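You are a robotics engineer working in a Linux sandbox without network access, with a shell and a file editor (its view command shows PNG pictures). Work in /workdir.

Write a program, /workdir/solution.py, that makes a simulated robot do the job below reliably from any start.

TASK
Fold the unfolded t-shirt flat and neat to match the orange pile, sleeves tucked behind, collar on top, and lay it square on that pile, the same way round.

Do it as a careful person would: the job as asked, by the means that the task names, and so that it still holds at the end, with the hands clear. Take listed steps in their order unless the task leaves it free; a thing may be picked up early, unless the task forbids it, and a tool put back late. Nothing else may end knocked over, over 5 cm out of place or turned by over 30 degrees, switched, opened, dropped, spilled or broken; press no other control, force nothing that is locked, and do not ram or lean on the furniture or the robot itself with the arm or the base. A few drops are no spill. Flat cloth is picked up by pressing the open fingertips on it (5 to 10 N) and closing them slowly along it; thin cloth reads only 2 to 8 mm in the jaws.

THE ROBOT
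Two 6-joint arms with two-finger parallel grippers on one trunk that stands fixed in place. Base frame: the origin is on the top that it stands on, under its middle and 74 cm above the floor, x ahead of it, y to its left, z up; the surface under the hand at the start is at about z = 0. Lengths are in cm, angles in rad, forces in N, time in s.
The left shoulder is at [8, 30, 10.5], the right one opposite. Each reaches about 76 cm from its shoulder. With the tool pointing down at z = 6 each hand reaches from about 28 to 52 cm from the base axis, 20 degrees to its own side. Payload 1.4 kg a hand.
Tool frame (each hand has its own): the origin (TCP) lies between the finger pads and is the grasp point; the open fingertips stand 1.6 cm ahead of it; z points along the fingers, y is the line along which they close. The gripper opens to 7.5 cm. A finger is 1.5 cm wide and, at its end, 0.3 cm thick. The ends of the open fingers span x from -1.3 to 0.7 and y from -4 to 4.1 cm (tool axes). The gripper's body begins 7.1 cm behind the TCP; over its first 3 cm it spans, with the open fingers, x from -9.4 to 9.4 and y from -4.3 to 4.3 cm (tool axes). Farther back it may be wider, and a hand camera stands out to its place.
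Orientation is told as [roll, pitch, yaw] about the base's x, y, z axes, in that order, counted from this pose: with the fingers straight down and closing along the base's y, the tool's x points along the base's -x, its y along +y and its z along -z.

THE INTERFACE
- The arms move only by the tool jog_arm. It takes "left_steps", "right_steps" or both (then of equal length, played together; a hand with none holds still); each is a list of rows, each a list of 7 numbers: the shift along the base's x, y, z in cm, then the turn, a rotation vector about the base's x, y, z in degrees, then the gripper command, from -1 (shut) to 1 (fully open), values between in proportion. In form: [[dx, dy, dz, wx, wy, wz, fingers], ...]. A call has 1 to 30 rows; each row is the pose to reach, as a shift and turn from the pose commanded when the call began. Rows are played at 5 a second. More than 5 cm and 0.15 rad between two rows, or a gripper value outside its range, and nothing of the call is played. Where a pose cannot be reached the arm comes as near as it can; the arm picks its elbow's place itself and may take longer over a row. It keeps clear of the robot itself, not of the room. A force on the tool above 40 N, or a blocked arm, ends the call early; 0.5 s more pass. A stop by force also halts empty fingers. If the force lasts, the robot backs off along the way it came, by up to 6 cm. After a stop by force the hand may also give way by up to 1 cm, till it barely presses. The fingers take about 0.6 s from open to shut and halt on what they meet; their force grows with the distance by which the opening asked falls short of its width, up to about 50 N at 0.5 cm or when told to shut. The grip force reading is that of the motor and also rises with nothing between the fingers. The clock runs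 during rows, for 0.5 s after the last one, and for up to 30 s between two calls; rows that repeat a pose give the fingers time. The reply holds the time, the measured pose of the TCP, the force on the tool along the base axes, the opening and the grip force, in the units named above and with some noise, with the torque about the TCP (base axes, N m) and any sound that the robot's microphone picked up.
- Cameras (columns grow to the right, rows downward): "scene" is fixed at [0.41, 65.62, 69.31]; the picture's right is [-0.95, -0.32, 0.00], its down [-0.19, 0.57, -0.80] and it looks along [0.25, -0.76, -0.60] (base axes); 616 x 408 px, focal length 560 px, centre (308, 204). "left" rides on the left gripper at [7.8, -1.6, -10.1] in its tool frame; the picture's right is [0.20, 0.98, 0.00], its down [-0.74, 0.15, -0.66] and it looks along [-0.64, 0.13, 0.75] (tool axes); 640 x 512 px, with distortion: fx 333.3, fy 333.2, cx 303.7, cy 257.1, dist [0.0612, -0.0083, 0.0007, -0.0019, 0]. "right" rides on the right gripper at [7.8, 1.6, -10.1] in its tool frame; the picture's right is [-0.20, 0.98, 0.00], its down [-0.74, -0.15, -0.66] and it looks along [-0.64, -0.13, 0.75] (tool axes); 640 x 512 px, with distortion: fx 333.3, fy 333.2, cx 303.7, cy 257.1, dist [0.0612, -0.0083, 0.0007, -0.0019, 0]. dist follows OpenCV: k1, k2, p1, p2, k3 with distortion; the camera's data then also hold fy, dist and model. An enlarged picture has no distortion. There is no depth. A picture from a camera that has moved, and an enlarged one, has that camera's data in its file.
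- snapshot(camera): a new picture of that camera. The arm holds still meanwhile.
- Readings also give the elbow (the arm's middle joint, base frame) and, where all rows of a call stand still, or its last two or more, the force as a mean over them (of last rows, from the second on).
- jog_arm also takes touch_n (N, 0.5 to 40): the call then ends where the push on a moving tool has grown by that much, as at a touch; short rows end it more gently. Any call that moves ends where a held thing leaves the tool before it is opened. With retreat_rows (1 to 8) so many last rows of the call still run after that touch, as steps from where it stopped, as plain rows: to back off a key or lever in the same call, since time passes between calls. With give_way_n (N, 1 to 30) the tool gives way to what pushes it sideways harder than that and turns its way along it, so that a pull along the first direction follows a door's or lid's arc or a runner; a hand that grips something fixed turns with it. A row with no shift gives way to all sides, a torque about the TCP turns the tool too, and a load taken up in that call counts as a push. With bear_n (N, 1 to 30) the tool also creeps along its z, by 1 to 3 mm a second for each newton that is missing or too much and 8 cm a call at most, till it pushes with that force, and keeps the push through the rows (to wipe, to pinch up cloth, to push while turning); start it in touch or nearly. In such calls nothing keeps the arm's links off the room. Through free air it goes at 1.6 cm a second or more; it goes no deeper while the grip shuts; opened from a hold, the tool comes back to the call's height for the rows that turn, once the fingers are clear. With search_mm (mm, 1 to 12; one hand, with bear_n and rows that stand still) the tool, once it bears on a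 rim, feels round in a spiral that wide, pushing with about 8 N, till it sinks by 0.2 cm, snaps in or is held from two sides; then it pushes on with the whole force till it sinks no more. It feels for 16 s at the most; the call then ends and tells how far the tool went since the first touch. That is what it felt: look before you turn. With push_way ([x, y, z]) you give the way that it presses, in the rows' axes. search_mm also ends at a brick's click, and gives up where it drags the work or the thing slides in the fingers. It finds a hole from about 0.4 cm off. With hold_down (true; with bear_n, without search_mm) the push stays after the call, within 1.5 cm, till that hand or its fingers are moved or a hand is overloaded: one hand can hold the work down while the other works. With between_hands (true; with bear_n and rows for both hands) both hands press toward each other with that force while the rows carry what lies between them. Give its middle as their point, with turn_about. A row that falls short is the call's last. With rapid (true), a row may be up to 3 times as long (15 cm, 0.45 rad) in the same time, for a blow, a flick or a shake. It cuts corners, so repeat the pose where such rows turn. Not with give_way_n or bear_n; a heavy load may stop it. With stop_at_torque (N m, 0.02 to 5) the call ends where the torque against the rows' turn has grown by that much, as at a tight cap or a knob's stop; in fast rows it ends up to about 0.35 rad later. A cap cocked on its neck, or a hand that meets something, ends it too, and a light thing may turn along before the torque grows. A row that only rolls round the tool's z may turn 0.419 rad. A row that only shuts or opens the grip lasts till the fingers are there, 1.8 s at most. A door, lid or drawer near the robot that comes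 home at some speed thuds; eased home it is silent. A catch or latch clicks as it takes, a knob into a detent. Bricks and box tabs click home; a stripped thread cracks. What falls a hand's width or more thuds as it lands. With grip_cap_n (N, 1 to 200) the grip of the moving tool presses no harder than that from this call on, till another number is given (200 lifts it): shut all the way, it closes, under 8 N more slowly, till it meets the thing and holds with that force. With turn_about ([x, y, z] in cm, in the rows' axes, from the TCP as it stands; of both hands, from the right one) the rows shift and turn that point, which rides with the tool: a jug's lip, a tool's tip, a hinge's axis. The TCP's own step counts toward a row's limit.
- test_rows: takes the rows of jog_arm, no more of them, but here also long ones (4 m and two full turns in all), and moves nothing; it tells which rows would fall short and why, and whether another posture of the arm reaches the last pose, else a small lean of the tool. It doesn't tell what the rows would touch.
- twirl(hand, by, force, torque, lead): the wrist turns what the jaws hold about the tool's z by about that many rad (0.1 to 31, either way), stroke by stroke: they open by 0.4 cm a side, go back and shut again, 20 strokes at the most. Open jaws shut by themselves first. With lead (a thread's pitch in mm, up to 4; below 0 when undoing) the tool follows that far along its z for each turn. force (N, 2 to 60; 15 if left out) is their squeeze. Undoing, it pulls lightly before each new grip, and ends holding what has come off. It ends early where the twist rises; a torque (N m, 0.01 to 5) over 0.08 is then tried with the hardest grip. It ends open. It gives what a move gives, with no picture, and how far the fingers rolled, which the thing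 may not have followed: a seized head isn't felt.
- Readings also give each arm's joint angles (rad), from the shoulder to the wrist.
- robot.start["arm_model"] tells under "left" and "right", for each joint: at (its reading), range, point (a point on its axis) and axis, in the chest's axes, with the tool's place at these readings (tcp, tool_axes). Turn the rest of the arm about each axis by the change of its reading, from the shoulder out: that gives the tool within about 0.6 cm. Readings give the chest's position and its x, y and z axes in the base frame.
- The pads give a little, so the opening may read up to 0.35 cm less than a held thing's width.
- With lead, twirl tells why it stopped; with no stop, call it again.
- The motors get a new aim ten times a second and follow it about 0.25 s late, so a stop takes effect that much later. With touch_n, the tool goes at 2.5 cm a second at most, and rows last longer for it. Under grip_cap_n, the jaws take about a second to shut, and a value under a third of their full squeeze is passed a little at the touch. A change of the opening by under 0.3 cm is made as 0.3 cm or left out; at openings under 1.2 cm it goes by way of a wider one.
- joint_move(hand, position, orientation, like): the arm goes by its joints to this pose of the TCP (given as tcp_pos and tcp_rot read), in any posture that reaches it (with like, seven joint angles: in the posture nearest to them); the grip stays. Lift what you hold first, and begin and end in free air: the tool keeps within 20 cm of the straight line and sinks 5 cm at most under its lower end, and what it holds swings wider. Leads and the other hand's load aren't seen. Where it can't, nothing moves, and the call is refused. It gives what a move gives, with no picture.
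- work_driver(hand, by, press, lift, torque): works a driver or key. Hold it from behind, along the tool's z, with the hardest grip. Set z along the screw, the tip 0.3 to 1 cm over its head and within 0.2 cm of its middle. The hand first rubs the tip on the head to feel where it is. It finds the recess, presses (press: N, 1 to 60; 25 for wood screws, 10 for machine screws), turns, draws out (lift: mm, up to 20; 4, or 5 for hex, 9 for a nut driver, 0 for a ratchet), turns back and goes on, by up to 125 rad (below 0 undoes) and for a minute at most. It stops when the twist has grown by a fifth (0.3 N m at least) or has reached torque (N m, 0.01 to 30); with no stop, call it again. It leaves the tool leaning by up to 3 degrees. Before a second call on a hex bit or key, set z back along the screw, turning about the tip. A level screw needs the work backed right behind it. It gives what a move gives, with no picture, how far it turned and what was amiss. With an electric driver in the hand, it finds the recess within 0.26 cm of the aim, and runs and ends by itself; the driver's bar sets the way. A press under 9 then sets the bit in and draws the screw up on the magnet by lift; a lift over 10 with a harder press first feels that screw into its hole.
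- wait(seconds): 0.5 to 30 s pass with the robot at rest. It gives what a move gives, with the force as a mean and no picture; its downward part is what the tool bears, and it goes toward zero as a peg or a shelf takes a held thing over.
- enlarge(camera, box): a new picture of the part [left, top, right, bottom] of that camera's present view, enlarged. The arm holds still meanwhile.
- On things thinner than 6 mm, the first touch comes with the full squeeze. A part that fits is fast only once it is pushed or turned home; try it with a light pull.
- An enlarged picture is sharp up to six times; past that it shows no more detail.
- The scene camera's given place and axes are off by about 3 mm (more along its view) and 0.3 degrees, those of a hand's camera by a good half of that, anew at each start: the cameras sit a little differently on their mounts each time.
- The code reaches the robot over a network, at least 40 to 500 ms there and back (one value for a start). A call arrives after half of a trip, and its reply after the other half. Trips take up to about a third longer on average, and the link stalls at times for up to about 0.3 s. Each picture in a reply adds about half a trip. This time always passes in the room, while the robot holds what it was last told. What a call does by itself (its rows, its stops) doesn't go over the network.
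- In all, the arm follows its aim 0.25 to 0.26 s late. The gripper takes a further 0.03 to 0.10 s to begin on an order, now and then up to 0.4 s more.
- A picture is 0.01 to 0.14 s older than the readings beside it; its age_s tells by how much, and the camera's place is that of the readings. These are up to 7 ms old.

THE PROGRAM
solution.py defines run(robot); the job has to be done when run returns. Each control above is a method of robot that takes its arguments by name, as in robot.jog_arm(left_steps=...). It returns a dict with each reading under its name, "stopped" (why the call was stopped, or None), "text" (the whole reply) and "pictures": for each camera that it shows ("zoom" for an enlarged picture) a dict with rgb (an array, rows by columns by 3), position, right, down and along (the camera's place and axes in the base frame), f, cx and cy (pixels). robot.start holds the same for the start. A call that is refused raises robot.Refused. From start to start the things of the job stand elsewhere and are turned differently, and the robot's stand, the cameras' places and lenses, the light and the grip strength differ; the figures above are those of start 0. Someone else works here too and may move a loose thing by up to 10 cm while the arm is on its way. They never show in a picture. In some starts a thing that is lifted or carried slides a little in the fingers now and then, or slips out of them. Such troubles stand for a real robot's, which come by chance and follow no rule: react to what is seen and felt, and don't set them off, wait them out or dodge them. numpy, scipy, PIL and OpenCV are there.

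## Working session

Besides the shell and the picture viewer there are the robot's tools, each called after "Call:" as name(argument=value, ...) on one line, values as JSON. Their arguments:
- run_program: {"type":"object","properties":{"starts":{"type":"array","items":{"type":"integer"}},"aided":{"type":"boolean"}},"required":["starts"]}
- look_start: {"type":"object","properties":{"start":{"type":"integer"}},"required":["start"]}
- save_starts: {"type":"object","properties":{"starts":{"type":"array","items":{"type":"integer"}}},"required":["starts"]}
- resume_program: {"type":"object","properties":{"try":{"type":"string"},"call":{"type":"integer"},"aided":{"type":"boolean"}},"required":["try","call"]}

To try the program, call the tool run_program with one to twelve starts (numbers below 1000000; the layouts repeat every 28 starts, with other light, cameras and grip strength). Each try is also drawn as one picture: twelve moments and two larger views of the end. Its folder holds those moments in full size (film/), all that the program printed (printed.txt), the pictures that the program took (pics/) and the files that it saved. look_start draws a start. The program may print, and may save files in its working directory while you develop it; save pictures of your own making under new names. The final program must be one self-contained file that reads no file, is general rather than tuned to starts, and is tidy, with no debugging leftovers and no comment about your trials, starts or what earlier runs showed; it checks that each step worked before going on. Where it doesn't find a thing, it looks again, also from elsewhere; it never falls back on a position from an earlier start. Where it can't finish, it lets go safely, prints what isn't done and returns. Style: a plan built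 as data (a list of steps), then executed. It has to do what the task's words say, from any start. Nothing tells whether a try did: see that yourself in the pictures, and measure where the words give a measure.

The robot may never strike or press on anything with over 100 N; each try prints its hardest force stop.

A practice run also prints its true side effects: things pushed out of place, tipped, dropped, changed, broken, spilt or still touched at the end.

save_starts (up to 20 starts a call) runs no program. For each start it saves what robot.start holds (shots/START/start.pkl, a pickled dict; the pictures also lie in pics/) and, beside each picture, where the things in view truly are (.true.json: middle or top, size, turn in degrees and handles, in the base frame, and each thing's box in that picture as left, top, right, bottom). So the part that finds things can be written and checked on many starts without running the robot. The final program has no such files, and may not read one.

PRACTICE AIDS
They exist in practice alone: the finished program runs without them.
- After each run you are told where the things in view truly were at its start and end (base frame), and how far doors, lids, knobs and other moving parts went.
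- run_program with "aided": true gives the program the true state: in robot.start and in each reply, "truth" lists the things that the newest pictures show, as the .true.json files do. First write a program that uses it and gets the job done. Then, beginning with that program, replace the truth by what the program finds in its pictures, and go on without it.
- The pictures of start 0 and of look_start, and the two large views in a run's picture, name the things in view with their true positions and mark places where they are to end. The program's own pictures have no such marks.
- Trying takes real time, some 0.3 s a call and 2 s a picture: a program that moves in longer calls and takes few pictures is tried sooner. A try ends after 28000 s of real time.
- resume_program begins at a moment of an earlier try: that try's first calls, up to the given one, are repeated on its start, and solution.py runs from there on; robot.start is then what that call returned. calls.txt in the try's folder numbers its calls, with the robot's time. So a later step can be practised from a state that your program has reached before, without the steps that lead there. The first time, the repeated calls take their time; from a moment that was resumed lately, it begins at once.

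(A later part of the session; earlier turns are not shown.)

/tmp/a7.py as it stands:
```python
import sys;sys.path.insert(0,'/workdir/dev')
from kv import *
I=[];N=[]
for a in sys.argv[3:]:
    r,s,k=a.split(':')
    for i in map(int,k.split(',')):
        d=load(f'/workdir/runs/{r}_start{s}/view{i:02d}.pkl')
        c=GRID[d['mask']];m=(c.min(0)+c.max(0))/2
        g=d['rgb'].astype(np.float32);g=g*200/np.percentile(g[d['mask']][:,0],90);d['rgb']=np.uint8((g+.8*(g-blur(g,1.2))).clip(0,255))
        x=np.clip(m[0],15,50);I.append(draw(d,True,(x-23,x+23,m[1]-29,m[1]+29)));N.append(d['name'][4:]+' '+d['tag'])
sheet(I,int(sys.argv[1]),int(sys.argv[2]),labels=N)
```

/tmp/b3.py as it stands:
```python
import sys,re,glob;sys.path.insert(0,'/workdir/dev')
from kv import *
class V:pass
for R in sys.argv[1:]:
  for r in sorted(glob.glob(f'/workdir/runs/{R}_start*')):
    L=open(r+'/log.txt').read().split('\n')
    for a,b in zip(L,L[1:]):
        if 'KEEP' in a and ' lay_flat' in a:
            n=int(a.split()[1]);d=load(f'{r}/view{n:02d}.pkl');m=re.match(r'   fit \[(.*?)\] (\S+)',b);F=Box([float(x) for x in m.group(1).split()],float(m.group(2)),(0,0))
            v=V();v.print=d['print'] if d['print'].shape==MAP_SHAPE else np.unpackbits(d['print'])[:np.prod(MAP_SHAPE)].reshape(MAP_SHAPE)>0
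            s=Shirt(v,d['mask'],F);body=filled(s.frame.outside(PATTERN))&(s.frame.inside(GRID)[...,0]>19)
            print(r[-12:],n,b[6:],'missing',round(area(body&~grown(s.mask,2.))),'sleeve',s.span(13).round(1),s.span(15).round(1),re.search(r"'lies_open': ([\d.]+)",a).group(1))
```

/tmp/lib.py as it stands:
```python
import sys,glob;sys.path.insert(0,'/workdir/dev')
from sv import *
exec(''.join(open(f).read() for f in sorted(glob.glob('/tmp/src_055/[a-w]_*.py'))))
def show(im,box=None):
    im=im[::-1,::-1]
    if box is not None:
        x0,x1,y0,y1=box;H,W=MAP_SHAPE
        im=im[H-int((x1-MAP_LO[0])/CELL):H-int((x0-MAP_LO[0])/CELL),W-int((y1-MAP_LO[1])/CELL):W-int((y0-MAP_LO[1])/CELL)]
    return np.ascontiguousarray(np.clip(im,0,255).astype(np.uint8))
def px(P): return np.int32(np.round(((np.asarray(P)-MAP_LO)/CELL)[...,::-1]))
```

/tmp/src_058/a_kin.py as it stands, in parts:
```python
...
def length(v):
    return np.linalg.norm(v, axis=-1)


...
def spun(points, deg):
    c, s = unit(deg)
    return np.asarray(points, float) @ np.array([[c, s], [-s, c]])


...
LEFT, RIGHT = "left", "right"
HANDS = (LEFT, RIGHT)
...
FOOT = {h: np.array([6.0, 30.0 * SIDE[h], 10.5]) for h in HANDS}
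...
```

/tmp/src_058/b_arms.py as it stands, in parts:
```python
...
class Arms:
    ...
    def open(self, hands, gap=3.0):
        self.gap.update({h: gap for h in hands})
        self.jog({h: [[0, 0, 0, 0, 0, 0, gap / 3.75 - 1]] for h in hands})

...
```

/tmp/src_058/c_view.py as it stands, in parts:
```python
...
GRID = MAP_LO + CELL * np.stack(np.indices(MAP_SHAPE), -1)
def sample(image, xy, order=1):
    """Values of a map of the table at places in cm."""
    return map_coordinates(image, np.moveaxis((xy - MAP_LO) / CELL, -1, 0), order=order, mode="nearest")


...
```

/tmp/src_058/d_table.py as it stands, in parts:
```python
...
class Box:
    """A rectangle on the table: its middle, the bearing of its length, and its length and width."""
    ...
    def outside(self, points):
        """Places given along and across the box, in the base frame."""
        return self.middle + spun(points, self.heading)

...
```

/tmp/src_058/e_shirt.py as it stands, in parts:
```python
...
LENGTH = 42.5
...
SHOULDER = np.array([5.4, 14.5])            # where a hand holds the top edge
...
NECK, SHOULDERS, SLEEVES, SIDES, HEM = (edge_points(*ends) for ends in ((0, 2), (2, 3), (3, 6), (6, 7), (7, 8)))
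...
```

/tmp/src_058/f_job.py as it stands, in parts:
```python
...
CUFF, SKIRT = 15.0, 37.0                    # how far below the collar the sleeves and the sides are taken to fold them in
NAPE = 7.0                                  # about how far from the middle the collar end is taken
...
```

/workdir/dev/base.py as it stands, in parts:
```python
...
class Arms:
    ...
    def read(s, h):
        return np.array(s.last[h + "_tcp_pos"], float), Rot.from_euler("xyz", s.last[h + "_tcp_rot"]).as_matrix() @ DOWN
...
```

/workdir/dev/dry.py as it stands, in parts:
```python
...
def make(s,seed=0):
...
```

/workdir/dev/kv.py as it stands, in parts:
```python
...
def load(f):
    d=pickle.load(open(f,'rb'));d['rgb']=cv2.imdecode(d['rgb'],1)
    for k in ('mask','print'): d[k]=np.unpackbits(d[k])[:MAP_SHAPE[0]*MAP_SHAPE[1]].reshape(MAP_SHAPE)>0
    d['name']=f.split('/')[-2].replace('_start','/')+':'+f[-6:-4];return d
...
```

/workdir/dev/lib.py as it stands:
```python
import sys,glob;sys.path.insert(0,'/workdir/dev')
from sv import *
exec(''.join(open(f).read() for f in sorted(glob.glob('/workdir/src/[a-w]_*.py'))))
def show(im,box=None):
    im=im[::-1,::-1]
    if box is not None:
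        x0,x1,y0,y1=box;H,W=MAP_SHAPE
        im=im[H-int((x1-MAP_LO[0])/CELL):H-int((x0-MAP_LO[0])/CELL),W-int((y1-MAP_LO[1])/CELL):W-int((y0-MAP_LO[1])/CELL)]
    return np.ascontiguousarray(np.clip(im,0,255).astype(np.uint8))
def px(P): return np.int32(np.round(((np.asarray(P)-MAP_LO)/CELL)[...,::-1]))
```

View /tmp/m.png

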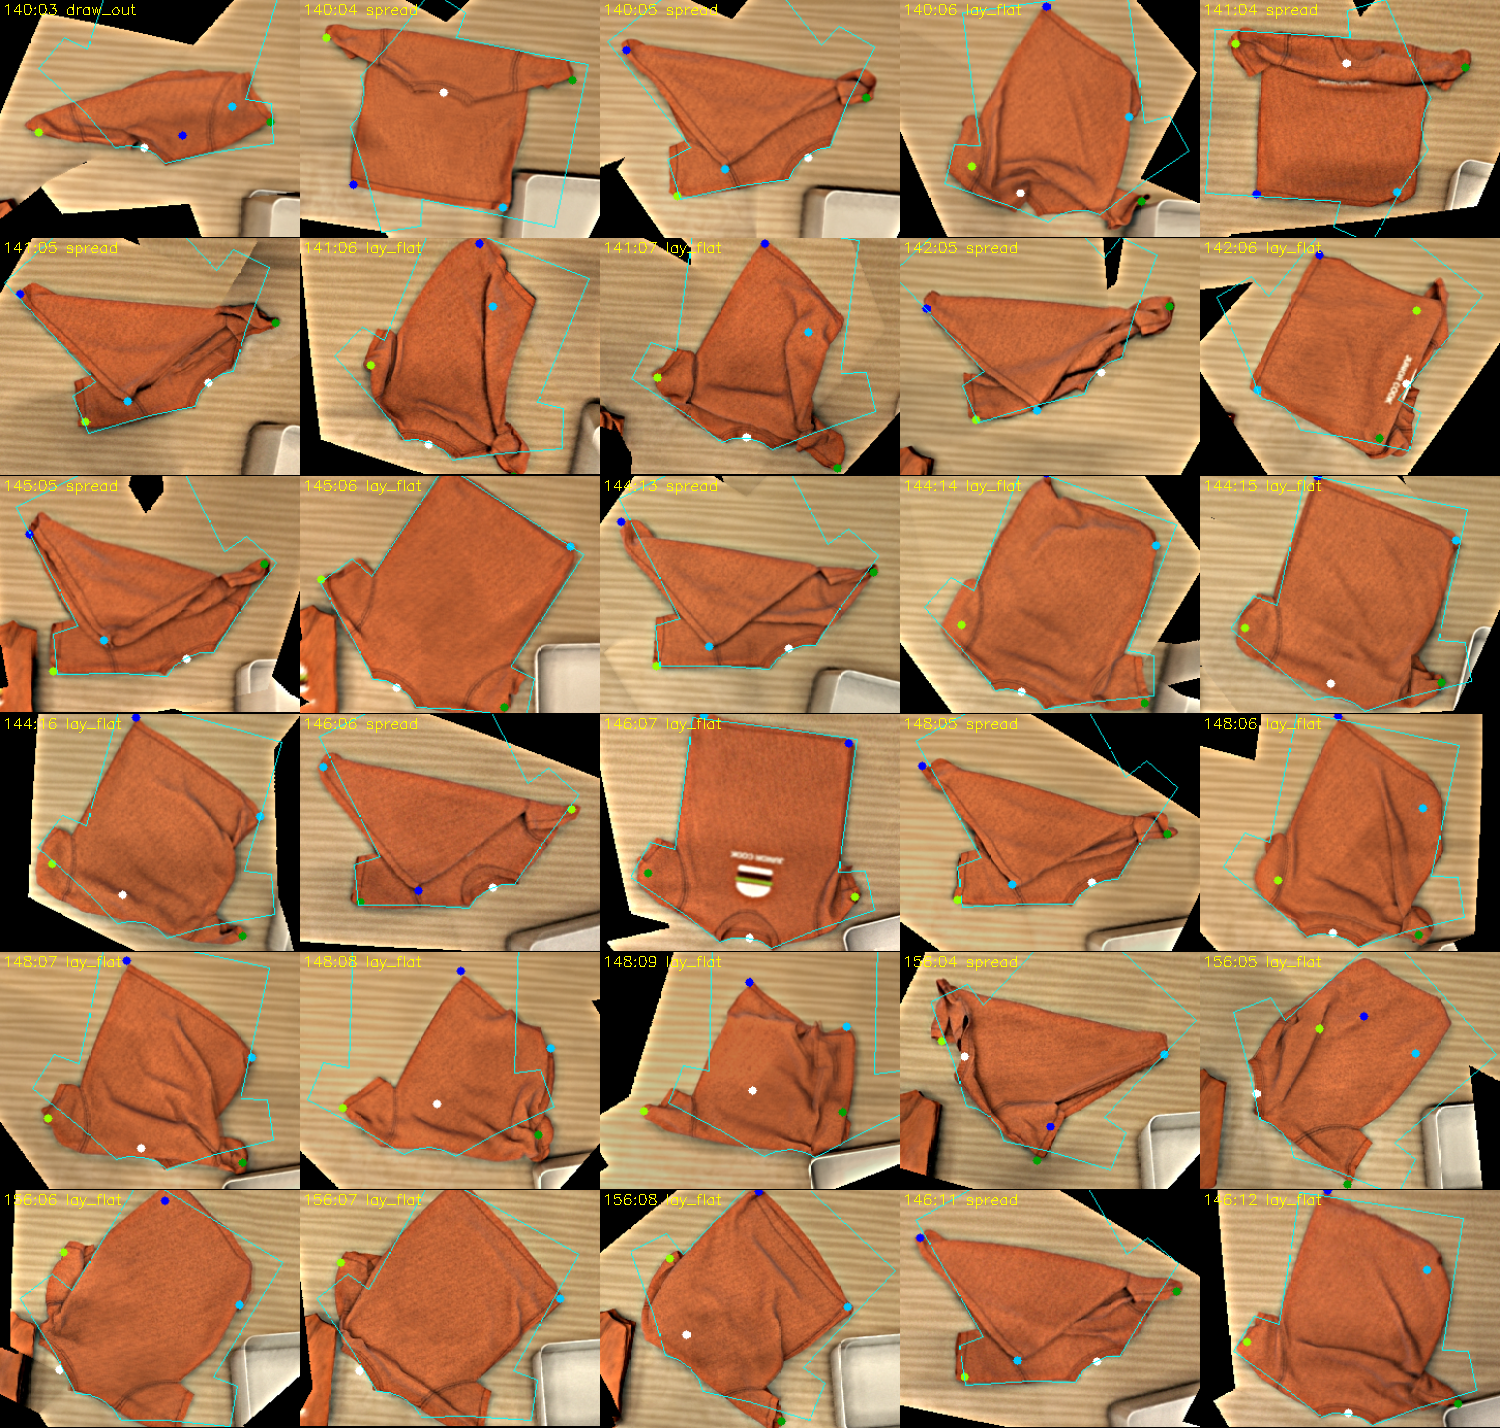

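```bash
cd /workdir && python /tmp/b3.py 058 | cut -c10-200; cat dev/moved.py; python dev/moved.py 058
```

```text
140 6  [27.9 23.6] 8 [0.81 0.98] [0.6  0.04] [0.64 0.  ] [0.09 0.31] [0.05 0.06] up False open False 1020 missing 213 sleeve [-12.3  22.7] [-12.7  22.1] 0.68
140 10  [22.6 30.9] -9 [0.99 0.99] [0.96 0.86] [0.7  0.67] [0.94 0.5 ] [0.79 0.82] up False open True 1376 missing 1 sleeve [-21.6  22. ] [-20.3  20.9] 0.93
141 6  [23.1 30.8] -22 [0.98 0.95] [0.95 0.94] [0.13 0.01] [0.03 0.  ] [0.41 0.  ] up False open False 941 missing 221 sleeve [-10.6  18.2] [-9.9 18.2] 0.63
141 7  [21.9 30.3] -8 [0.97 0.99] [0.92 0.53] [0.3 0. ] [0.   0.13] [0.01 0.  ] up False open False 899 missing 295 sleeve [-11.4  18.4] [-11.8  17.2] 0.61
141 11  [20.7 30.1] -12 [0.99 1.  ] [0.96 0.95] [0.73 0.34] [0.9  0.81] [0.56 0.93] up False open True 1378 missing 0 sleeve [-20.1  23. ] [-19.8  21.9] 0.92
142 6  [27.7 34. ] -39 [0.96 0.6 ] [0.6 0.6] [0.   0.51] [0.04 0.61] [0.   0.01] up False open False 953 missing 230 sleeve [-22.3  11.1] [-20.8  11.5] 0.63
142 14  [21.6 30.9] -33 [0.94 1.  ] [0.86 0.97] [0.52 0.68] [0.98 0.82] [0.69 0.67] up False open True 1408 missing 0 sleeve [-24.   21.8] [-22.7  18.4] 0.94
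143 17  [20.6 35.6] -16 [0.99 0.99] [0.86 0.94] [0.38 0.78] [0.91 0.97] [0.78 0.94] up False open True 1394 missing 0 sleeve [-22.7  21.9] [-21.7  19. ] 0.92
144 14  [20.3 37.1] -21 [0.99 0.98] [0.94 0.92] [0.26 0.29] [0.48 0.62] [0.22 0.13] up False open False 1270 missing 23 sleeve [-20.6  18.9] [-19.6  18.7] 0.85
144 15  [18.6 33.3] -12 [0.66 0.97] [0.56 0.68] [0.57 0.15] [0.65 0.5 ] [0.58 0.02] up False open False 1260 missing 26 sleeve [-12.9  22.4] [-13.2  21.6] 0.86
144 16  [20.7 35.8] -16 [0.92 0.93] [0.39 0.39] [0.26 0.  ] [0.41 0.24] [0. 0.] up False open False 1128 missing 187 sleeve [-14.1  22.4] [-14.3  17.9] 0.77
145 6  [20.7 20.1] -33 [0.99 1.  ] [0.93 0.89] [0.51 0.38] [0.95 0.84] [0.88 0.9 ] up False open True 1352 missing 0 sleeve [-19.5  22.6] [-19.5  21.4] 0.94
146 7  [22.2 30.8] -8 [0.99 1.  ] [0.95 0.72] [0.68 0.3 ] [0.98 0.94] [0.77 0.93] up True open True 1407 missing 0 sleeve [-20.5  22.7] [-19.4  21.5] 0.93
146 12  [22.8 30.7] -9 [0.99 0.99] [0.86 0.96] [0.63 0.17] [0.43 0.48] [0.46 0.01] up False open True 1213 missing 66 sleeve [-13.5  22.1] [-14.   21.2] 0.8
146 13  [22.5 32.7] -14 [0.99 0.99] [0.91 0.97] [0.65 0.34] [0.45 0.46] [0.65 0.1 ] up False open True 1258 missing 38 sleeve [-14.4  22.6] [-14.1  20.8] 0.83
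146 14  [21.7 30.8] -11 [1.   0.99] [0.85 0.92] [0.7 0.6] [0.97 0.9 ] [0.86 0.83] up False open True 1396 missing 0 sleeve [-22.   22.4] [-20.5  21.5] 0.93
147 10  [21.5 29.2] -32 [0.99 0.94] [0.85 0.85] [0.63 0.67] [0.74 0.84] [0.86 0.81] up False open True 1421 missing 0 sleeve [-23.8  23.3] [-22.3  21.6] 0.95
148 6  [25.8 30.2] -12 [0.99 0.99] [0.92 0.84] [0.2  0.05] [0.08 0.49] [0.35 0.01] up False open False 1070 missing 135 sleeve [-14.1  16.8] [-14.8  16.5] 0.73
148 7  [27.6 29.8] -12 [0.95 0.96] [0.33 0.75] [0.04 0.  ] [0.05 0.34] [0. 0.] up False open False 1012 missing 253 sleeve [-13.1  14.8] [-14.   14.6] 0.7
148 8  [26.4 33.6] -2 [0.86 0.95] [0.78 0.29] [0.18 0.25] [0.   0.12] [0. 0.] up False open False 904 missing 478 sleeve [-23.3  12.6] [-23.6   6. ] 0.62
148 9  [24.8 17.7] -1 [0.78 0.96] [0.58 0.92] [0.07 0.01] [0.21 0.  ] [0. 0.] up False open False 820 missing 410 sleeve [-12.2  24. ] [-12.6  17.8] 0.57
148 13  [23.  29.8] -8 [0.99 0.98] [0.99 0.97] [0.72 0.79] [0.96 0.77] [0.95 0.87] up False open True 1385 missing 0 sleeve [-22.5  22.6] [-21.1  20.7] 0.95
149 19  [20.9 30.9] -25 [0.99 0.98] [0.94 0.95] [0.53 0.48] [0.88 0.94] [0.68 0.66] up False open True 1403 missing 0 sleeve [-20.8  22. ] [-19.5  20.3] 0.92
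153 5  [21.1 30. ] -31 [0.97 0.98] [0.88 0.92] [0.41 0.3 ] [0.39 0.94] [0.32 0.87] up False open True 1279 missing 3 sleeve [-19.4  20.2] [-20.5  19.1] 0.87
153 6  [22.1 30.7] -31 [0.64 0.99] [0.59 0.96] [0.35 0.56] [0.82 0.86] [0.59 0.64] up False open True 1295 missing 0 sleeve [-20.2  19.4] [-19.4  18.1] 0.87
156 5  [25.  23.1] -48 [0.97 0.61] [0.91 0.64] [0.12 0.06] [0.67 0.  ] [0.05 0.12] up False open False 966 missing 174 sleeve [-12.7  16.5] [-9.6 16.9] 0.64
156 6  [20.1 20.5] -31 [0.96 0.87] [0.97 0.57] [0.21 0.07] [0.33 0.03] [0.27 0.4 ] up False open False 1236 missing 39 sleeve [-11.4  19.7] [-11.8  20.6] 0.85
156 7  [20.7 20.7] -29 [0.97 0.86] [0.97 0.44] [0.2  0.02] [0.39 0.35] [0.51 0.02] up False open False 1232 missing 49 sleeve [-11.3  21.4] [-12.   22.4] 0.86
156 8  [25.7 23.2] -43 [0.96 0.82] [0.69 0.59] [0.26 0.  ] [0.66 0.23] [0. 0.] up False open False 1029 missing 184 sleeve [-13.1  17.7] [-12.8  17.6] 0.71
156 12  [20.  21.6] -34 [1.   0.99] [0.98 0.94] [0.55 0.65] [0.9  0.46] [0.74 0.26] up False open True 1301 missing 2 sleeve [-22.1  22.4] [-20.9  21.3] 0.9
import sys,re,glob;sys.path.insert(0,'/workdir/dev')
from lib import *
for r in sorted(glob.glob('/workdir/runs/%s_start*'%sys.argv[1])):
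    last={};out=r[-7:]
    for f in sorted(glob.glob(r+'/view*.pkl')):
        d=pickle.load(open(f,'rb'))
        for n,t in d['truth'].items():
            if 'yaw' not in t: continue
            p=np.array(t['centre'][:2]+[t.get('yaw',0)],float)
            if n not in last:
                if 'laundry' in n: out+=f' {n} {p}'
            elif np.abs(p-last[n]).max()>0.45: out+=f"\n      {f[-6:-4]} {d['tag']} {n}: {(p-last[n]).round(1)}"
            last[n]=p
    print(out)
tart140 laundry tub [ 20.7   0.  -95. ]
      10 lay_flat laundry tub: [-2.2  0.1  7. ]
tart141 laundry tub [  21.6  -11.1 -102. ]
      05 spread folded orange t-shirt: [-1.  -0.1  3. ]
      07 lay_flat folded orange t-shirt: [ 1.   0.1 -3. ]
      12 fold_hem folded orange t-shirt: [-1.  -0.1  3. ]
      16 check_pack folded orange t-shirt: [ 1.   0.1 -3. ]
tart142 laundry tub [ 21.7 -25.  -96. ]
      04 spread folded orange t-shirt: [-1.  0.  3.]
      07 draw_out folded orange t-shirt: [ 1.  0. -3.]
      16 fold_sleeve folded orange t-shirt: [-1.  0.  3.]
      17 fold_hem folded orange t-shirt: [ 1.  0. -3.]
tart143 laundry tub [  19.2   -3.1 -110. ]
      07 draw_out folded orange t-shirt: [-1.3 -0.8  3. ]
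      08 spread folded orange t-shirt: [ 1.3  0.8 -3. ]
      10 draw_out folded orange t-shirt: [-1.3 -0.8  3. ]
      11 draw_out folded orange t-shirt: [ 1.3  0.8 -3. ]
      14 draw_out folded orange t-shirt: [-1.3 -0.8  3. ]
      15 draw_out folded orange t-shirt: [ 1.3  0.8 -3. ]
      16 spread folded orange t-shirt: [-1.3 -0.8  3. ]
      17 lay_flat folded orange t-shirt: [ 1.3  0.8 -3. ]
      22 check_pack folded orange t-shirt: [ 0.3 -0.3  1. ]
      23 square_up folded orange t-shirt: [-0.2  0.1  1. ]
tart144 laundry tub [  21.4   -3.5 -104. ]
      04 draw_out folded orange t-shirt: [-1.  -0.2  2. ]
      15 lay_flat folded orange t-shirt: [ 1.   0.2 -2. ]
tart145 laundry tub [ 21.8 -21.4 -89. ]
      02 draw_out folded orange t-shirt: [-1.2 -0.6  3. ]
      03 draw_out folded orange t-shirt: [ 1.2  0.6 -3. ]
      06 lay_flat folded orange t-shirt: [-1.2 -0.6  3. ]
      07 fold_hem folded orange t-shirt: [ 1.2  0.6 -3. ]
      10 fold_sleeve folded orange t-shirt: [-1.2 -0.6  3. ]
      11 check_pack folded orange t-shirt: [ 1.2  0.6 -3. ]
tart146 laundry tub [ 20.8  -3.4 -76. ]
      02 draw_out folded orange t-shirt: [-1.2 -0.7  3. ]
      03 draw_out folded orange t-shirt: [ 1.2  0.7 -3. ]
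      15 fold_hem folded orange t-shirt: [-1.2 -0.7  3. ]
      19 check_pack folded orange t-shirt: [ 1.2  0.7 -3. ]
tart147 laundry tub [ 23.6 -17.1 -96. ]
      12 fold_sleeve folded orange t-shirt: [-1.  -1.1  3. ]
      15 check_pack folded orange t-shirt: [ 1.   1.1 -3. ]
tart148 laundry tub [ 19.7  -0.9 -81. ]
      07 lay_flat folded orange t-shirt: [-1.  -0.5  3. ]
      18 check_pack folded orange t-shirt: [ 1.   0.5 -3. ]
      19 square_up folded orange t-shirt: [-0.3  0.3  1. ]
      20 square_up folded orange t-shirt: [-2.2  0.5  4. ]
tart149 laundry tub [ 20.9 -12.5 -95. ]
      06 draw_out folded orange t-shirt: [-1.   0.1  3. ]
      07 spread folded orange t-shirt: [ 1.  -0.1 -3. ]
      16 draw_out folded orange t-shirt: [-1.   0.1  3. ]
      18 spread folded orange t-shirt: [ 1.  -0.1 -3. ]
tart153 laundry tub [ 21.3 -26.9 -88. ]
      05 lay_flat folded orange t-shirt: [-1.2 -0.7  3. ]
      06 lay_flat folded orange t-shirt: [ 1.2  0.7 -3. ]
tart156 laundry tub [ 23.3 -19.5 -84. ]
      06 lay_flat folded orange t-shirt: [-1.  0.  3.]
      07 lay_flat folded orange t-shirt: [ 1.  0. -3.]
```

```bash
cd /workdir && awk '/KEEP 6 /,/KEEP 10 /' runs/058_start140/log.txt | cut -c1-200 | grep -v align | head -50; python - <<'E'
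import sys;sys.path.insert(0,'/workdir/dev')
from kv import *
for i in range(5,11):
    d=load(f'/workdir/runs/058_start140/view{i:02d}.pkl');print(i,d['truth'].get('laundry tub'))
E
```

```text
   KEEP 6 lay_flat {'own_corners': [[69.1, 29.1, 0.5], [47.5, 13.1, 0.1], [31.3, 10.6, 2.3], [38.1, 43.4, 0.1]], 'neck': [32.7, 33.9, 0.2], 'lies_open': 0.68, 'top_z': 3.9}
   fit [27.9 23.6] 8 [0.81 0.98] [0.6  0.04] [0.64 0.  ] [0.09 0.31] [0.05 0.06] up False open False 1020
t=342.6 real 4/6.2 l tip [32.  38.9  8. ] err [-0.1  0.  -0.1] q [ 0.48  0.09  1.86  1.22 -0.03  1.21] F [5.0, 2.1, 0.8] gap 3.18 0.1
t=345.8 real 2/3.2 r tip [31.7  9.1  8.3] err [-0.3 -0.5  0.1] q [ 0.79  0.84  0.84  1.39  0.37 -1.16] F [-4.9, -4.9, -1.6] gap 3.19 0.1
t=347.1 real 3/1.3 l tip [32.3 38.9  1.4] err [0.1 0.  0.1] q [ 0.47  0.18  2.03  0.99 -0.03  1.22] F [1.0, 1.2, 1.7] gap 3.18 0.1
t=347.1 real 3/1.3 r tip [32.1  9.8  1.1] err [ 0.1  0.2 -0. ] q [ 0.77  1.08  0.74  1.42  0.45 -1.29] F [0.1, -0.6, 0.8] gap 3.19 0.1
t=354.3 real 42/7.2 l tip [32.1 38.6  0.3] err [-0.  -0.2 -1.1] q [ 0.47  0.2   2.06  0.95 -0.05  1.22] F [-0.6, 0.2, 7.5] gap 0.54 5.6
t=354.3 real 42/7.2 r tip [31.8  9.9  0.5] err [-0.2  0.1 -0.7] q [ 0.76  1.09  0.77  1.4   0.49 -1.28] F [4.5, -1.6, 9.6] gap 0.0 34.4
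t=355.3 real 6/1.0 r tip [31.3  9.2  0.6] err [-0.4 -0.7  0. ] q [ 0.76  1.09  0.77  1.44  0.48 -1.28] F [4.6, -3.1, 10.2] gap 3.16 0.1
t=357.9 real 20/2.6 r tip [32.8 10.1  3.2] err [ 0.7  0.6 -0.9] q [ 0.79  0.96  0.82  1.31  0.36 -1.15] F [-5.5, -5.9, -0.2] gap 3.97 0.1
t=359.3 real 10/1.4 r tip [32.   9.6  1.1] err [ 0.   0.  -0.1] q [ 0.76  1.09  0.74  1.44  0.45 -1.28] F [-4.9, -4.0, -0.4] gap 3.97 0.0
t=361.9 real 18/2.6 r tip [31.8  9.7  0.6] err [-0.2  0.1 -0.5] q [ 0.76  1.08  0.78  1.4   0.48 -1.28] F [5.4, 0.6, 8.2] gap 0.0 36.7
t=363.0 real 9/1.1 r tip [31.4  9.   0.6] err [-0.5 -0.7  0. ] q [ 0.76  1.08  0.78  1.44  0.47 -1.27] F [3.0, -3.5, 8.5] gap 3.97 0.1
t=365.0 real 14/2.0 r tip [32.6 10.1  3.2] err [ 0.6  0.5 -0.9] q [ 0.79  0.98  0.79  1.34  0.37 -1.16] F [-8.0, -6.3, -1.9] gap 4.78 0.1
t=366.3 real 9/1.3 r tip [31.9  9.4  1. ] err [-0.1 -0.1 -0.2] q [ 0.76  1.07  0.77  1.42  0.44 -1.29] F [-4.1, -2.7, -0.6] gap 4.78 0.1
t=368.9 real 19/2.6 r tip [31.8  9.6  0.6] err [-0.1  0.2 -0.5] q [ 0.76  1.07  0.8   1.39  0.47 -1.28] F [6.3, 0.5, 7.9] gap 0.0 38.6
t=370.0 real 8/1.1 r tip [31.   8.5  0.8] err [-0.7 -1.1  0.1] q [ 0.76  1.07  0.81  1.44  0.46 -1.27] F [6.9, -2.0, 9.7] gap 4.78 0.0
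TROUBLE lay_flat Trouble('the pinch caught nothing') line ['pinch']
t=370.8 real 4/0.8 l tip [32.1 38.6  0.3] err [ 0.  0. -0.] q [ 0.47  0.2   2.06  0.95 -0.05  1.22] F [-0.2, 0.2, 7.5] gap 0.54 5.1
t=371.8 real 6/1.0 l tip [32.1 38.5  0.2] err [-0.1 -0.1 -0.1] q [ 0.47  0.2   2.06  0.95 -0.05  1.22] F [0.1, 2.6, 5.1] gap 4.02 0.1
t=373.2 real 7/1.4 l tip [32.3 38.8  8.8] err [ 0.2  0.2 -0.4] q [ 0.48  0.09  1.83  1.26 -0.04  1.22] F [-2.0, -2.0, -1.5] gap 4.04 0.1
t=374.2 real 4/1.0 r tip [31.2  8.8  0.7] err [ 0.2  0.3 -0.1] q [ 0.76  1.07  0.81  1.43  0.47 -1.27] F [-1.2, -8.7, 8.3] gap 3.94 0.0
t=375.6 real 6/1.4 r tip [32.   9.5  8.5] err [ 0.8  0.8 -1. ] q [ 0.75  0.82  0.92  1.36  0.47 -1.4 ] F [-0.5, -0.8, -2.1] gap 3.97 0.2
t=378.9 real 3/3.3 r tip [ 31.9 -35.8  22. ] err [-0.1  0.2 -0. ] q [-0.2  -0.13  1.46  1.43 -0.01  0.14] F [2.2, -0.6, 3.5] gap 3.97 0.0
STEP draw_out () 378.9
t=382.2 real 2/3.3 l tip [34.7 27.2 44.3] err [0.1 0.4 0.1] q [ 0.26 -0.26  1.1   1.4  -0.37  1.59] F [-0.6, 0.2, -2.5] gap 1.34 0.1
t=385.5 real 2/3.3 l tip [28.9 15.2 31.7] err [-0.2 -0.2 -0. ] q [-0.16 -0.26  1.43  1.41 -0.44  0.96] F [0.6, -1.1, 1.5] gap 1.34 0.0
   KEEP 7 draw_out {'own_corners': [[68.8, 29.6, 0.4], [47.5, 13.1, 0.1], [31.8, 11.3, 2.7], [38.0, 43.5, 0.1]], 'neck': [32.2, 34.1, 0.5], 'lies_open': 0.68, 'top_z': 4.2}
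   fit [44.8 11.5] 76 [0.94 0.95] [0.48 0.94] [0.24 0.03] [0.13 0.11] [0. 0.] up False open False 1008
t=389.0 real 2/3.5 l tip [65.8 29.8  8.1] err [ 0. -0. -0.] q [ 0.06  0.93  0.73  0.85 -0.29 -0.38] F [-11.4, -0.2, -3.2] gap 4.04 0.1
t=390.4 real 2/1.4 l tip [65.5 29.7  1.7] err [-0.2 -0.1  0.4] q [ 0.05  1.09  0.63  0.91 -0.26 -0.4 ] F [-4.3, 0.1, 1.2] gap 4.04 0.0
t=402.4 real 54/12.0 l tip [66.6 29.3  0.6] err [ 1.1 -0.3 -1.2] q [ 0.05  1.08  0.72  0.78 -0.28 -0.4 ] F [-0.4, -0.8, 9.2] gap 0.4 13.2
t=408.4 real 29/6.0 l tip [43.  -5.5 50.3] err [-1.   0.4 -1.7] q [-0.74  0.15  1.04  0.55 -0.25 -1.96] F [-1.2, 1.4, -2.8] gap 0.36 12.0
t=414.0 real 28/5.6 l tip [44.  52.7  3.1] err [ 0.  -0.3  0.5] q [ 0.4   0.31  2.57 -0.8   0.06 -1.6 ] F [-2.4, -1.3, 1.1] gap 0.36 11.5
t=415.0 real 6/1.0 l tip [44.1 52.8  3.1] err [0.1 0.1 0. ] q [ 0.4   0.31  2.57 -0.81  0.07 -1.59] F [-0.4, 0.5, 0.2] gap 4.5 0.0
t=416.3 real 6/1.3 l tip [44.  53.  11.8] err [-0.1  0.3 -0.3] q [ 0.4   0.01  2.48 -0.47  0.08 -1.6 ] F [1.4, 0.0, 0.2] gap 4.51 0.0
t=421.0 real 3/4.7 l tip [40.  42.7 19.9] err [ 0.1 -0.1  0.2] q [ 0.62 -0.26  2.05  0.49 -0.48  0.41] F [0.4, 0.3, -2.8] gap 1.31 0.0
t=425.0 real 2/4.0 l tip [33.5 33.1 27.1] err [-0.2  0.1 -0. ] q [ 0.68 -0.32  1.82  1.4  -0.77  1.93] F [0.5, -0.8, -2.0] gap 1.31 0.1
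t=428.9 real 3/3.9 l tip [39.1 29.7 28.5] err [-0.  -0.1  0.1] q [ 0.36  0.01  1.33  1.39 -0.54  0.96] F [-2.6, -0.6, -2.0] gap 1.31 0.1
   KEEP 8 draw_out {'own_corners': [[46.6, 55.9, 0.2], [51.8, 37.2, 1.2], [41.6, 7.4, 1.2], [43.6, 33.5, 0.3]], 'neck': [45.7, 22.6, 0.2], 'lies_open': 0.35, 'top_z': 4.7}
   fit [34.9 46.1] -15 [0.92 0.94] [0.92 0.9 ] [0.04 0.46] [0. 0.] [0. 0.] up False open False 513
STEP spread () 428.9
t=433.8 real 3/4.9 l tip [45.6 55.9  8.3] err [ 0.  -0.   0.1] q [ 0.53  0.8   0.82  1.43 -0.14 -1.31] F [4.6, 1.6, 1.6] gap 4.01 0.0
t=438.9 real 3/5.1 r tip [41.5  8.7  8.5] err [-0.  -0.4  0.3] q [ 0.95  0.85  0.72  1.36 -0.07  1.87] F [5.2, 7.2, 1.9] gap 3.97 0.0
t=440.5 real 4/1.6 l tip [45.5 55.9  1.2] err [-0.   0.   0.1] q [ 0.52  0.96  0.79  1.41 -0.1  -1.31] F [-0.5, -0.1, 1.1] gap 4.01 0.2
t=440.5 real 4/1.6 r tip [41.4  9.2  1.2] err [-0.   0.1  0.1] q [ 0.95  1.07  0.57  1.41 -0.03  1.84] F [0.7, 0.8, 1.7] gap 3.97 0.0
t=448.2 real 52/7.7 l tip [45.1 55.8  0.3] err [-0.5 -0.1 -0.9] q [ 0.52  0.96  0.84  1.39 -0.09 -1.31] F [3.1, 0.7, 11.1] gap 0.28 9.5
t=448.2 real 52/7.7 r tip [41.9  9.8  0.2] err [ 0.4  0.6 -1. ] q [ 0.95  1.05  0.66  1.32 -0.04  1.85] F [-4.5, -4.5, 5.7] gap 0.37 49.5
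t=452.9 real 28/4.7 l tip [27.9 52.4 31.2] err [ 0.4  0.1 -0.8] q [ 0.67 -0.25  1.43  1.37 -0.07 -1.82] F [1.6, -0.4, 1.8] gap 0.28 9.6
t=452.9 real 28/4.7 r tip [19.   5.6 31.4] err [-0.4 -0.4 -0.6] q [ 1.4   0.06  1.06  1.44 -0.1   1.91] F [1.6, 3.8, 2.0] gap 0.35 50.1
5 {'name': 'laundry tub', 'centre': [20.7, 0.0, 3.5], 'size': [28.0, 16.6, 7.0], 'yaw': -95.0, 'tilt': 0, 'foot_top_z': [0.0, 7.0]}
6 {'name': 'laundry tub', 'centre': [20.7, 0.0, 3.5], 'size': [28.0, 16.6, 7.0], 'yaw': -95.0, 'tilt': 0, 'foot_top_z': [0.0, 7.0]}
7 {'name': 'laundry tub', 'centre': [20.5, -0.2, 3.5], 'size': [28.0, 16.6, 7.0], 'yaw': -95.0, 'tilt': 0, 'foot_top_z': [0.0, 7.0]}
8 {'name': 'laundry tub', 'centre': [20.5, -0.2, 3.5], 'size': [28.0, 16.6, 7.0], 'yaw': -95.0, 'tilt': 0, 'foot_top_z': [0.0, 7.0]}
9 {'name': 'laundry tub', 'centre': [20.5, -0.2, 3.5], 'size': [28.0, 16.6, 7.0], 'yaw': -95.0, 'tilt': 0, 'foot_top_z': [0.0, 7.0]}
10 {'name': 'laundry tub', 'centre': [18.3, -0.1, 3.5], 'size': [28.0, 16.6, 7.0], 'yaw': -88.0, 'tilt': 0, 'foot_top_z': [0.0, 7.0]}
```

```bash
cd /workdir && awk '/KEEP 9 /,/KEEP 10 /' runs/058_start140/log.txt | cut -c1-170 | grep -v align | head -50; python /tmp/a7.py 2 500 058:140:9,10
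```

```text
   KEEP 9 spread {'own_corners': [[57.2, 46.8, 0.2], [36.8, 30.0, 0.2], [49.8, -0.5, 0.3], [25.6, 38.8, 0.3]], 'neck': [31.8, 13.8, 0.2], 'lies_open': 0.64, 'top_z': 3.1}
   fit [30.7 13.5] 33 [1.   0.99] [0.98 0.87] [0.64 0.32] [0.93 0.  ] [0.14 0.  ] up False open True 938
STEP lay_flat () 483.1
t=488.3 real 5/5.2 l tip [25.2 28.8 13.8] err [-0.   0.1 -0. ] q [-0.25 -0.28  1.97  1.32  0.23  0.1 ] F [0.4, -1.1, 1.0] gap 3.17 0.0
t=492.3 real 3/4.0 l tip [28.  29.   8.3] err [-0. -0.  0.] q [ 0.14 -0.26  2.17  1.25 -0.03  1.98] F [-0.8, -1.0, 0.7] gap 3.17 0.1
t=496.2 real 3/3.9 r tip [43.3  4.6  8.3] err [-0.1 -0.1  0.1] q [0.79 0.87 0.66 1.36 0.16 1.24] F [5.9, 5.0, 1.5] gap 3.25 0.2
t=497.6 real 3/1.4 l tip [27.9 28.8  1.3] err [-0.1 -0.2  0.1] q [ 0.13 -0.16  2.38  0.98 -0.03  1.99] F [0.6, 0.6, 1.3] gap 3.17 0.0
t=497.6 real 3/1.4 r tip [43.4  4.8  1.1] err [ 0.   0.1 -0.2] q [0.8  1.09 0.52 1.41 0.15 1.23] F [3.4, 2.6, 1.8] gap 3.25 0.0
t=504.8 real 46/7.2 l tip [28.4 28.9  0.2] err [ 0.5  0.1 -1.1] q [ 0.13 -0.13  2.4   0.91 -0.03  2.  ] F [0.4, 0.8, 8.6] gap 0.47 5.4
t=504.8 real 46/7.2 r tip [43.6  4.9  0.2] err [ 0.2  0.2 -0.9] q [0.8  1.04 0.65 1.31 0.14 1.23] F [3.2, 2.5, 11.0] gap 0.46 6.2
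t=510.6 real 33/5.8 l tip [66.9 38.  37.3] err [-0.5 -0.2 -0.5] q [ 0.31  0.6   0.79  0.47 -0.4   1.47] F [-3.9, -1.3, -1.8] gap 0.26 50.2
t=510.6 real 33/5.8 r tip [62.2  9.4 36.7] err [-0.1  0.  -1. ] q [ 0.84  0.87  0.76 -0.35 -0.62  1.58] F [3.5, 3.9, 1.4] gap 0.3 50.2
t=516.5 real 27/5.9 l tip [32.1 44.1  2.8] err [ 0.1 -0.1  0.4] q [0.55 0.42 1.66 1.25 0.05 0.84] F [1.0, 0.9, 0.0] gap 0.23 49.9
t=516.5 real 27/5.9 r tip [26.8 15.6  2.6] err [-0.1  0.   0.1] q [ 1.31  1.08  0.53  1.32 -0.37  0.08] F [2.1, 10.0, 0.5] gap 0.28 50.4
t=517.5 real 4/1.0 l tip [32.2 44.2  2.8] err [-0.   0.1 -0. ] q [0.55 0.42 1.66 1.24 0.05 0.84] F [-0.7, -0.6, 0.2] gap 4.03 0.1
t=517.5 real 4/1.0 r tip [26.9 15.5  2.8] err [-0.  -0.1  0.1] q [ 1.31  1.08  0.52  1.33 -0.38  0.08] F [0.1, -1.9, -0.4] gap 3.98 0.1
t=519.0 real 2/1.5 l tip [32.1 44.6 11.6] err [-0.   0.3 -0.2] q [0.55 0.25 1.52 1.42 0.08 0.84] F [0.1, 0.1, -2.8] gap 4.03 0.1
t=519.0 real 2/1.5 r tip [27.1 15.3 11.7] err [ 0.3 -0.2 -0. ] q [ 1.31  0.79  0.72  1.22 -0.39  0.11] F [1.6, 9.2, 3.3] gap 3.98 0.1
t=522.2 real 2/3.2 r tip [ 32.  -36.1  22.3] err [ 0.  -0.1  0.3] q [-0.2  -0.12  1.44  1.44 -0.03  0.16] F [2.9, 0.1, 2.9] gap 3.98 0.1
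t=525.6 real 2/3.4 l tip [37.6 32.4 44.4] err [ 0.2  0.1 -0. ] q [ 0.34 -0.2   1.07  1.39 -0.28  1.97] F [-0.4, 0.1, -1.9] gap 1.33 0.1
t=528.8 real 2/3.2 l tip [33.5 32.6 22.7] err [ 0.  -0.2  0.2] q [ 0.51 -0.28  1.81  1.4  -0.48  1.98] F [1.1, -0.3, 1.2] gap 1.33 0.1
t=531.9 real 2/3.1 l tip [29.9 49.5 34.2] err [-0.3 -0.  -0.1] q [ 0.91 -0.27  1.39  1.4  -0.22  1.91] F [-0.1, -1.2, -1.9] gap 1.33 0.2
   KEEP 10 lay_flat {'own_corners': [[68.2, 39.8, 0.2], [61.4, 11.2, 0.2], [29.3, 6.4, 0.8], [36.4, 52.2, 0.2]], 'neck': [23.8, 30.4, 0.2], 'lies_open': 0.93, 'top_z': 2.
```

View /tmp/m.png

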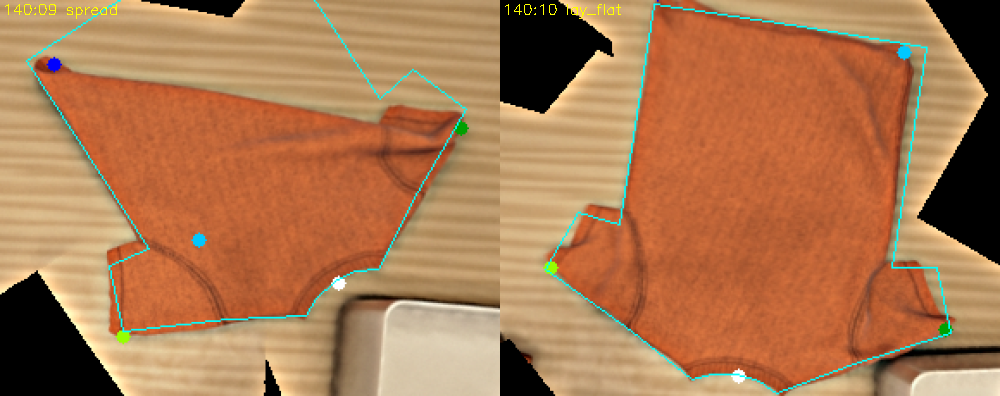

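```bash
cd /workdir && sed -n 60,120p dev/dry.py; cat > /tmp/f1.py <<'E'
import sys;sys.path.insert(0,'/workdir/dev')
sys.argv=['x']
src=open('/workdir/dev/dry.py').read().split("def run1")[0];exec(src)
def place(self, footprint, reaches, headings,w,need):
    origins = GRID[100:390:5, 250:650:5].reshape(-1, 1, 2)
    options = []
    for heading in headings:
        clearance = sample(self.clearance, origins + spun(footprint, heading))
        cost = np.maximum(0, 4 - clearance.min(1)) ** 2 + 0.001 * (heading - np.mean(headings)) ** 2
        for hands, point, most in reaches:
            spot = origins[:, 0] + spun(point, heading)
            far = np.min([length(spot - FOOT[h][:2]) for h in hands], 0)
            cost += (np.maximum(0, [far + 3 - most, 21 - far, w*(need - sample(self.clearance, spot))]) ** 2).sum(0)
        options.append((cost.min(), Box(origins[np.argmin(cost), 0], heading, (0, 0))))
    return min(options, key=lambda o: o[0])[1]
for s in (0,3,4,6,8,10,11,12,14,19,20,21,22,23,25,27,5,16,18):
    j=make(s);out=f'{s:2d}'
    for w,need in ((1,6),(2,6)):
        F=place(j.table,np.concatenate([part[0].reshape(-1, 2)[::3] for part in (NECK, SLEEVES, SIDES, HEM)]),
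                                 [([RIGHT], (2, -NAPE), 58), ([LEFT], (2, NAPE), 58), ([LEFT], SHOULDER, 58),
                                  ([RIGHT], SHOULDER * [1, -1], 60), ([RIGHT], (LENGTH, -SHOULDER[1]), 70),
                                  ([RIGHT], (30, -NAPE), 67), ([LEFT], (SKIRT, 15), 58), (HANDS, (SKIRT, -15), 58)],
                                 range(-35, 16, 5),w,need)
        cl=sample(j.table.clearance,F.outside([(5.4,-14.5),(10,-23.8),(10,23.8),(42.5,16),(42.5,-16)]))
        out+=f' | {F.middle} {F.heading:3d} rsh/rsl/lsl/hem {cl.round(1)} reach {length(F.outside((30,-7))-FOOT[RIGHT][:2]):.0f} {length(F.outside((37,15))-FOOT[LEFT][:2]):.0f}'
    print(out)
E
python /tmp/f1.py
```

```text
    j.table.place=place
    rng=np.random.default_rng(s)
    j.worst=dict(elbow=9,axis=99,tub=99,arm=99,route=0,turn=0,tilt=0,unlevel=0)
    a.park(RIGHT);a.go(LEFT,at(j.tubs[0].middle,18),90)
    do(j,'trail',j.trail,40.0);line=F[-1]
    for k in (0,52): do(j,f'pinch{k}',lambda:(a.pinch({LEFT:(line.outside((k,0)),line.heading)},4.0),j.trail()))
    class S: pass
    j.shirt=S();j.ends=lambda:list(line.outside([(0,0),(49,0)]));j.shirt.tip=lambda p:(p,bearing(line.outside((25,0))-p))
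    def look(z=0,near=None):
        q=S();q.is_open=True;q.face_up=False;q.mask=np.zeros(MAP_SHAPE,bool);return q
    j.look=look;j.shirt.face_up=False
    do(j,'spread',j.spread);sp=F[-1]
    # open shirt after the spread: collar away from held line
    fr=Box(sp.outside((14,12)),sp.heading-50+180+100,(0,0));fr=Box(*GEO(sp),(0,0))
    j.shirt=synth(PATTERN,fr)
    def look(z=0,near=None):
        j.shirt=synth(PATTERN,Box(F[-1].middle+rng.normal(0,.7,2),F[-1].heading+rng.normal(0,2),(0,0)));return j.shirt
    j.look=look;do(j,'lay_flat',j.lay_flat);fl=F[-1];f0=j.shirt.frame;j.flat=f0
    lim=[30,30]
    def shape(i,sleeve):
        def look(z=0,near=None):
            P=PATTERN.copy();sd=np.sign(P[:,1]);side=(1,-1)[i]
            m=(sd==side)&((P[:,0]>30)|sleeve)|((sd==1)&(i==1));P[m,1]=np.clip(P[m,1],-8.7,8.7)
            j.shirt=synth(P,f0);j.shirt.frame=f0;return j.shirt
        return look
    for i,side in enumerate((1,-1)):
        j.look=shape(i,False);do(j,f'hem{side}',j.flip,side,SKIRT,14.6,0,.8,1.8)
        j.look=shape(i,True);do(j,f'sleeve{side}',j.fold_sleeve,side,i==1)
    j.hem_ahead=lambda s:None
    do(j,'half',j.fold_in_half)
    if j.pack: do(j,'stack',j.stack)
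    pile=j.table.pile;j.both=pile;bare=[2.5,0];j.look_at_stack=lambda:bare.pop(0);do(j,'square',j.square_up)
    j.held_at=pile.middle;j.table.find_pile=lambda:None;do(j,'back',j.take_back)
    f=lambda b:f'{b.middle.round().tolist()} {b.heading}'
    cl=sample(j.table.clearance,fl.outside(PATTERN)).min()
    print(s,OFF(s),'line',f(line),'spread',f(sp),'flat',f(fl),f"cl {cl:.1f} at {PATTERN[np.argmin(sample(j.table.clearance,fl.outside(PATTERN)))]}");print(*j.out,sep='\n',end='\n' if j.out else '',flush=True)
KIND=[0]
GEO=lambda sp:(sp.outside((19,-14)),sp.heading+130) if KIND[0]==0 else (sp.outside((23,14)),sp.heading-147)
VERB=False
if __name__=='__main__':
    for s in map(int,sys.argv[1:]): KIND[0]=s%2;run1(s)
 0 | [23. 31.] -10 rsh/rsl/lsl/hem [ 2.2 -1.1  2.5  6.2 11.7] reach 67 57 | [22. 33.] -10 rsh/rsl/lsl/hem [ 4.1 -2.2  1.5  7.2 12.7] reach 67 56
 3 | [21. 34.] -15 rsh/rsl/lsl/hem [ 7.3 -1.5  1.6  7.6 15.9] reach 65 55 | [21. 34.] -15 rsh/rsl/lsl/hem [ 7.3 -1.5  1.6  7.6 15.9] reach 65 55
 4 | [20. 35.] -15 rsh/rsl/lsl/hem [ 8.5 -1.   1.9  8.6 16.9] reach 65 55 | [21. 34.] -15 rsh/rsl/lsl/hem [ 7.8 -1.7  2.8  7.6 15.9] reach 65 55
 6 | [22. 31.] -10 rsh/rsl/lsl/hem [ 3.7  0.7 11.3  7.2 12.7] reach 66 56 | [22. 32.] -10 rsh/rsl/lsl/hem [ 4.7  0.9 10.7  7.2 12.7] reach 67 56
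 8 | [21. 33.] -10 rsh/rsl/lsl/hem [ 3.8 -0.3 11.   8.2 13.7] reach 67 55 | [22. 34.] -15 rsh/rsl/lsl/hem [ 4.7 -1.3 13.4  6.6 14.9] reach 66 56
10 | [24. 28.] -10 rsh/rsl/lsl/hem [ 2.9  3.2  4.8  5.2 10.7] reach 65 57 | [22. 34.] -15 rsh/rsl/lsl/hem [ 5.2  0.5  3.7  6.6 14.9] reach 66 56
11 | [22. 30.] -10 rsh/rsl/lsl/hem [ 4.8  1.3 13.   7.2 12.7] reach 65 56 | [22. 31.] -10 rsh/rsl/lsl/hem [ 5.8  1.3 12.3  7.2 12.7] reach 66 56
12 | [20. 35.] -15 rsh/rsl/lsl/hem [ 9.4 -0.3  9.   8.6 16.9] reach 65 55 | [20. 35.] -15 rsh/rsl/lsl/hem [ 9.4 -0.3  9.   8.6 16.9] reach 65 55
14 | [23. 29.] -10 rsh/rsl/lsl/hem [ 5.8  2.1 12.8  6.2 11.7] reach 65 57 | [23. 29.] -10 rsh/rsl/lsl/hem [ 5.8  2.1 12.8  6.2 11.7] reach 65 57
19 | [19. 35.] -15 rsh/rsl/lsl/hem [ 8.3 -1.7 10.2  9.6 17.9] reach 65 54 | [20. 35.] -15 rsh/rsl/lsl/hem [ 8.4 -1.6 10.5  8.6 16.9] reach 65 55
20 | [20. 34.] -15 rsh/rsl/lsl/hem [ 8.2 -0.9  0.6  8.6 16.9] reach 64 54 | [20. 34.] -15 rsh/rsl/lsl/hem [ 8.2 -0.9  0.6  8.6 16.9] reach 64 54
21 | [20. 33.] -15 rsh/rsl/lsl/hem [ 9.8 -0.4  2.9  8.6 16.9] reach 64 54 | [20. 33.] -15 rsh/rsl/lsl/hem [ 9.8 -0.4  2.9  8.6 16.9] reach 64 54
22 | [20. 34.] -15 rsh/rsl/lsl/hem [ 8.8 -0.6  0.8  8.6 16.9] reach 64 54 | [20. 34.] -15 rsh/rsl/lsl/hem [ 8.8 -0.6  0.8  8.6 16.9] reach 64 54
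23 | [22. 32.] -10 rsh/rsl/lsl/hem [ 2.4 -0.5  1.5  7.2 12.7] reach 67 56 | [21. 34.] -10 rsh/rsl/lsl/hem [ 4.6 -0.9 -0.6  8.2 13.7] reach 68 55
25 | [23. 29.] -10 rsh/rsl/lsl/hem [ 6.   1.5  3.5  6.2 11.7] reach 65 57 | [23. 29.] -10 rsh/rsl/lsl/hem [ 6.   1.5  3.5  6.2 11.7] reach 65 57
27 | [23. 28.] -10 rsh/rsl/lsl/hem [ 5.6  1.4  5.1  6.2 11.7] reach 65 56 | [23. 29.] -10 rsh/rsl/lsl/hem [ 6.6  1.5  4.2  6.2 11.7] reach 65 57
 5 | [21. 20.] -35 rsh/rsl/lsl/hem [12.5  2.4  3.8  8.8 12.9] reach 45 57 | [20. 18.] -35 rsh/rsl/lsl/hem [10.6  0.4  2.7  9.8 10.9] reach 43 57
16 | [21. 22.] -35 rsh/rsl/lsl/hem [13.   3.   3.2  8.8 14.9] reach 46 57 | [20. 20.] -35 rsh/rsl/lsl/hem [11.2  1.   2.3  9.8 12.9] reach 44 56
18 | [19. 18.] -35 rsh/rsl/lsl/hem [15.   4.9  2.8 10.8 10.9] reach 42 56 | [20. 18.] -35 rsh/rsl/lsl/hem [14.8  4.8  3.1  9.8 10.9] reach 43 57
```

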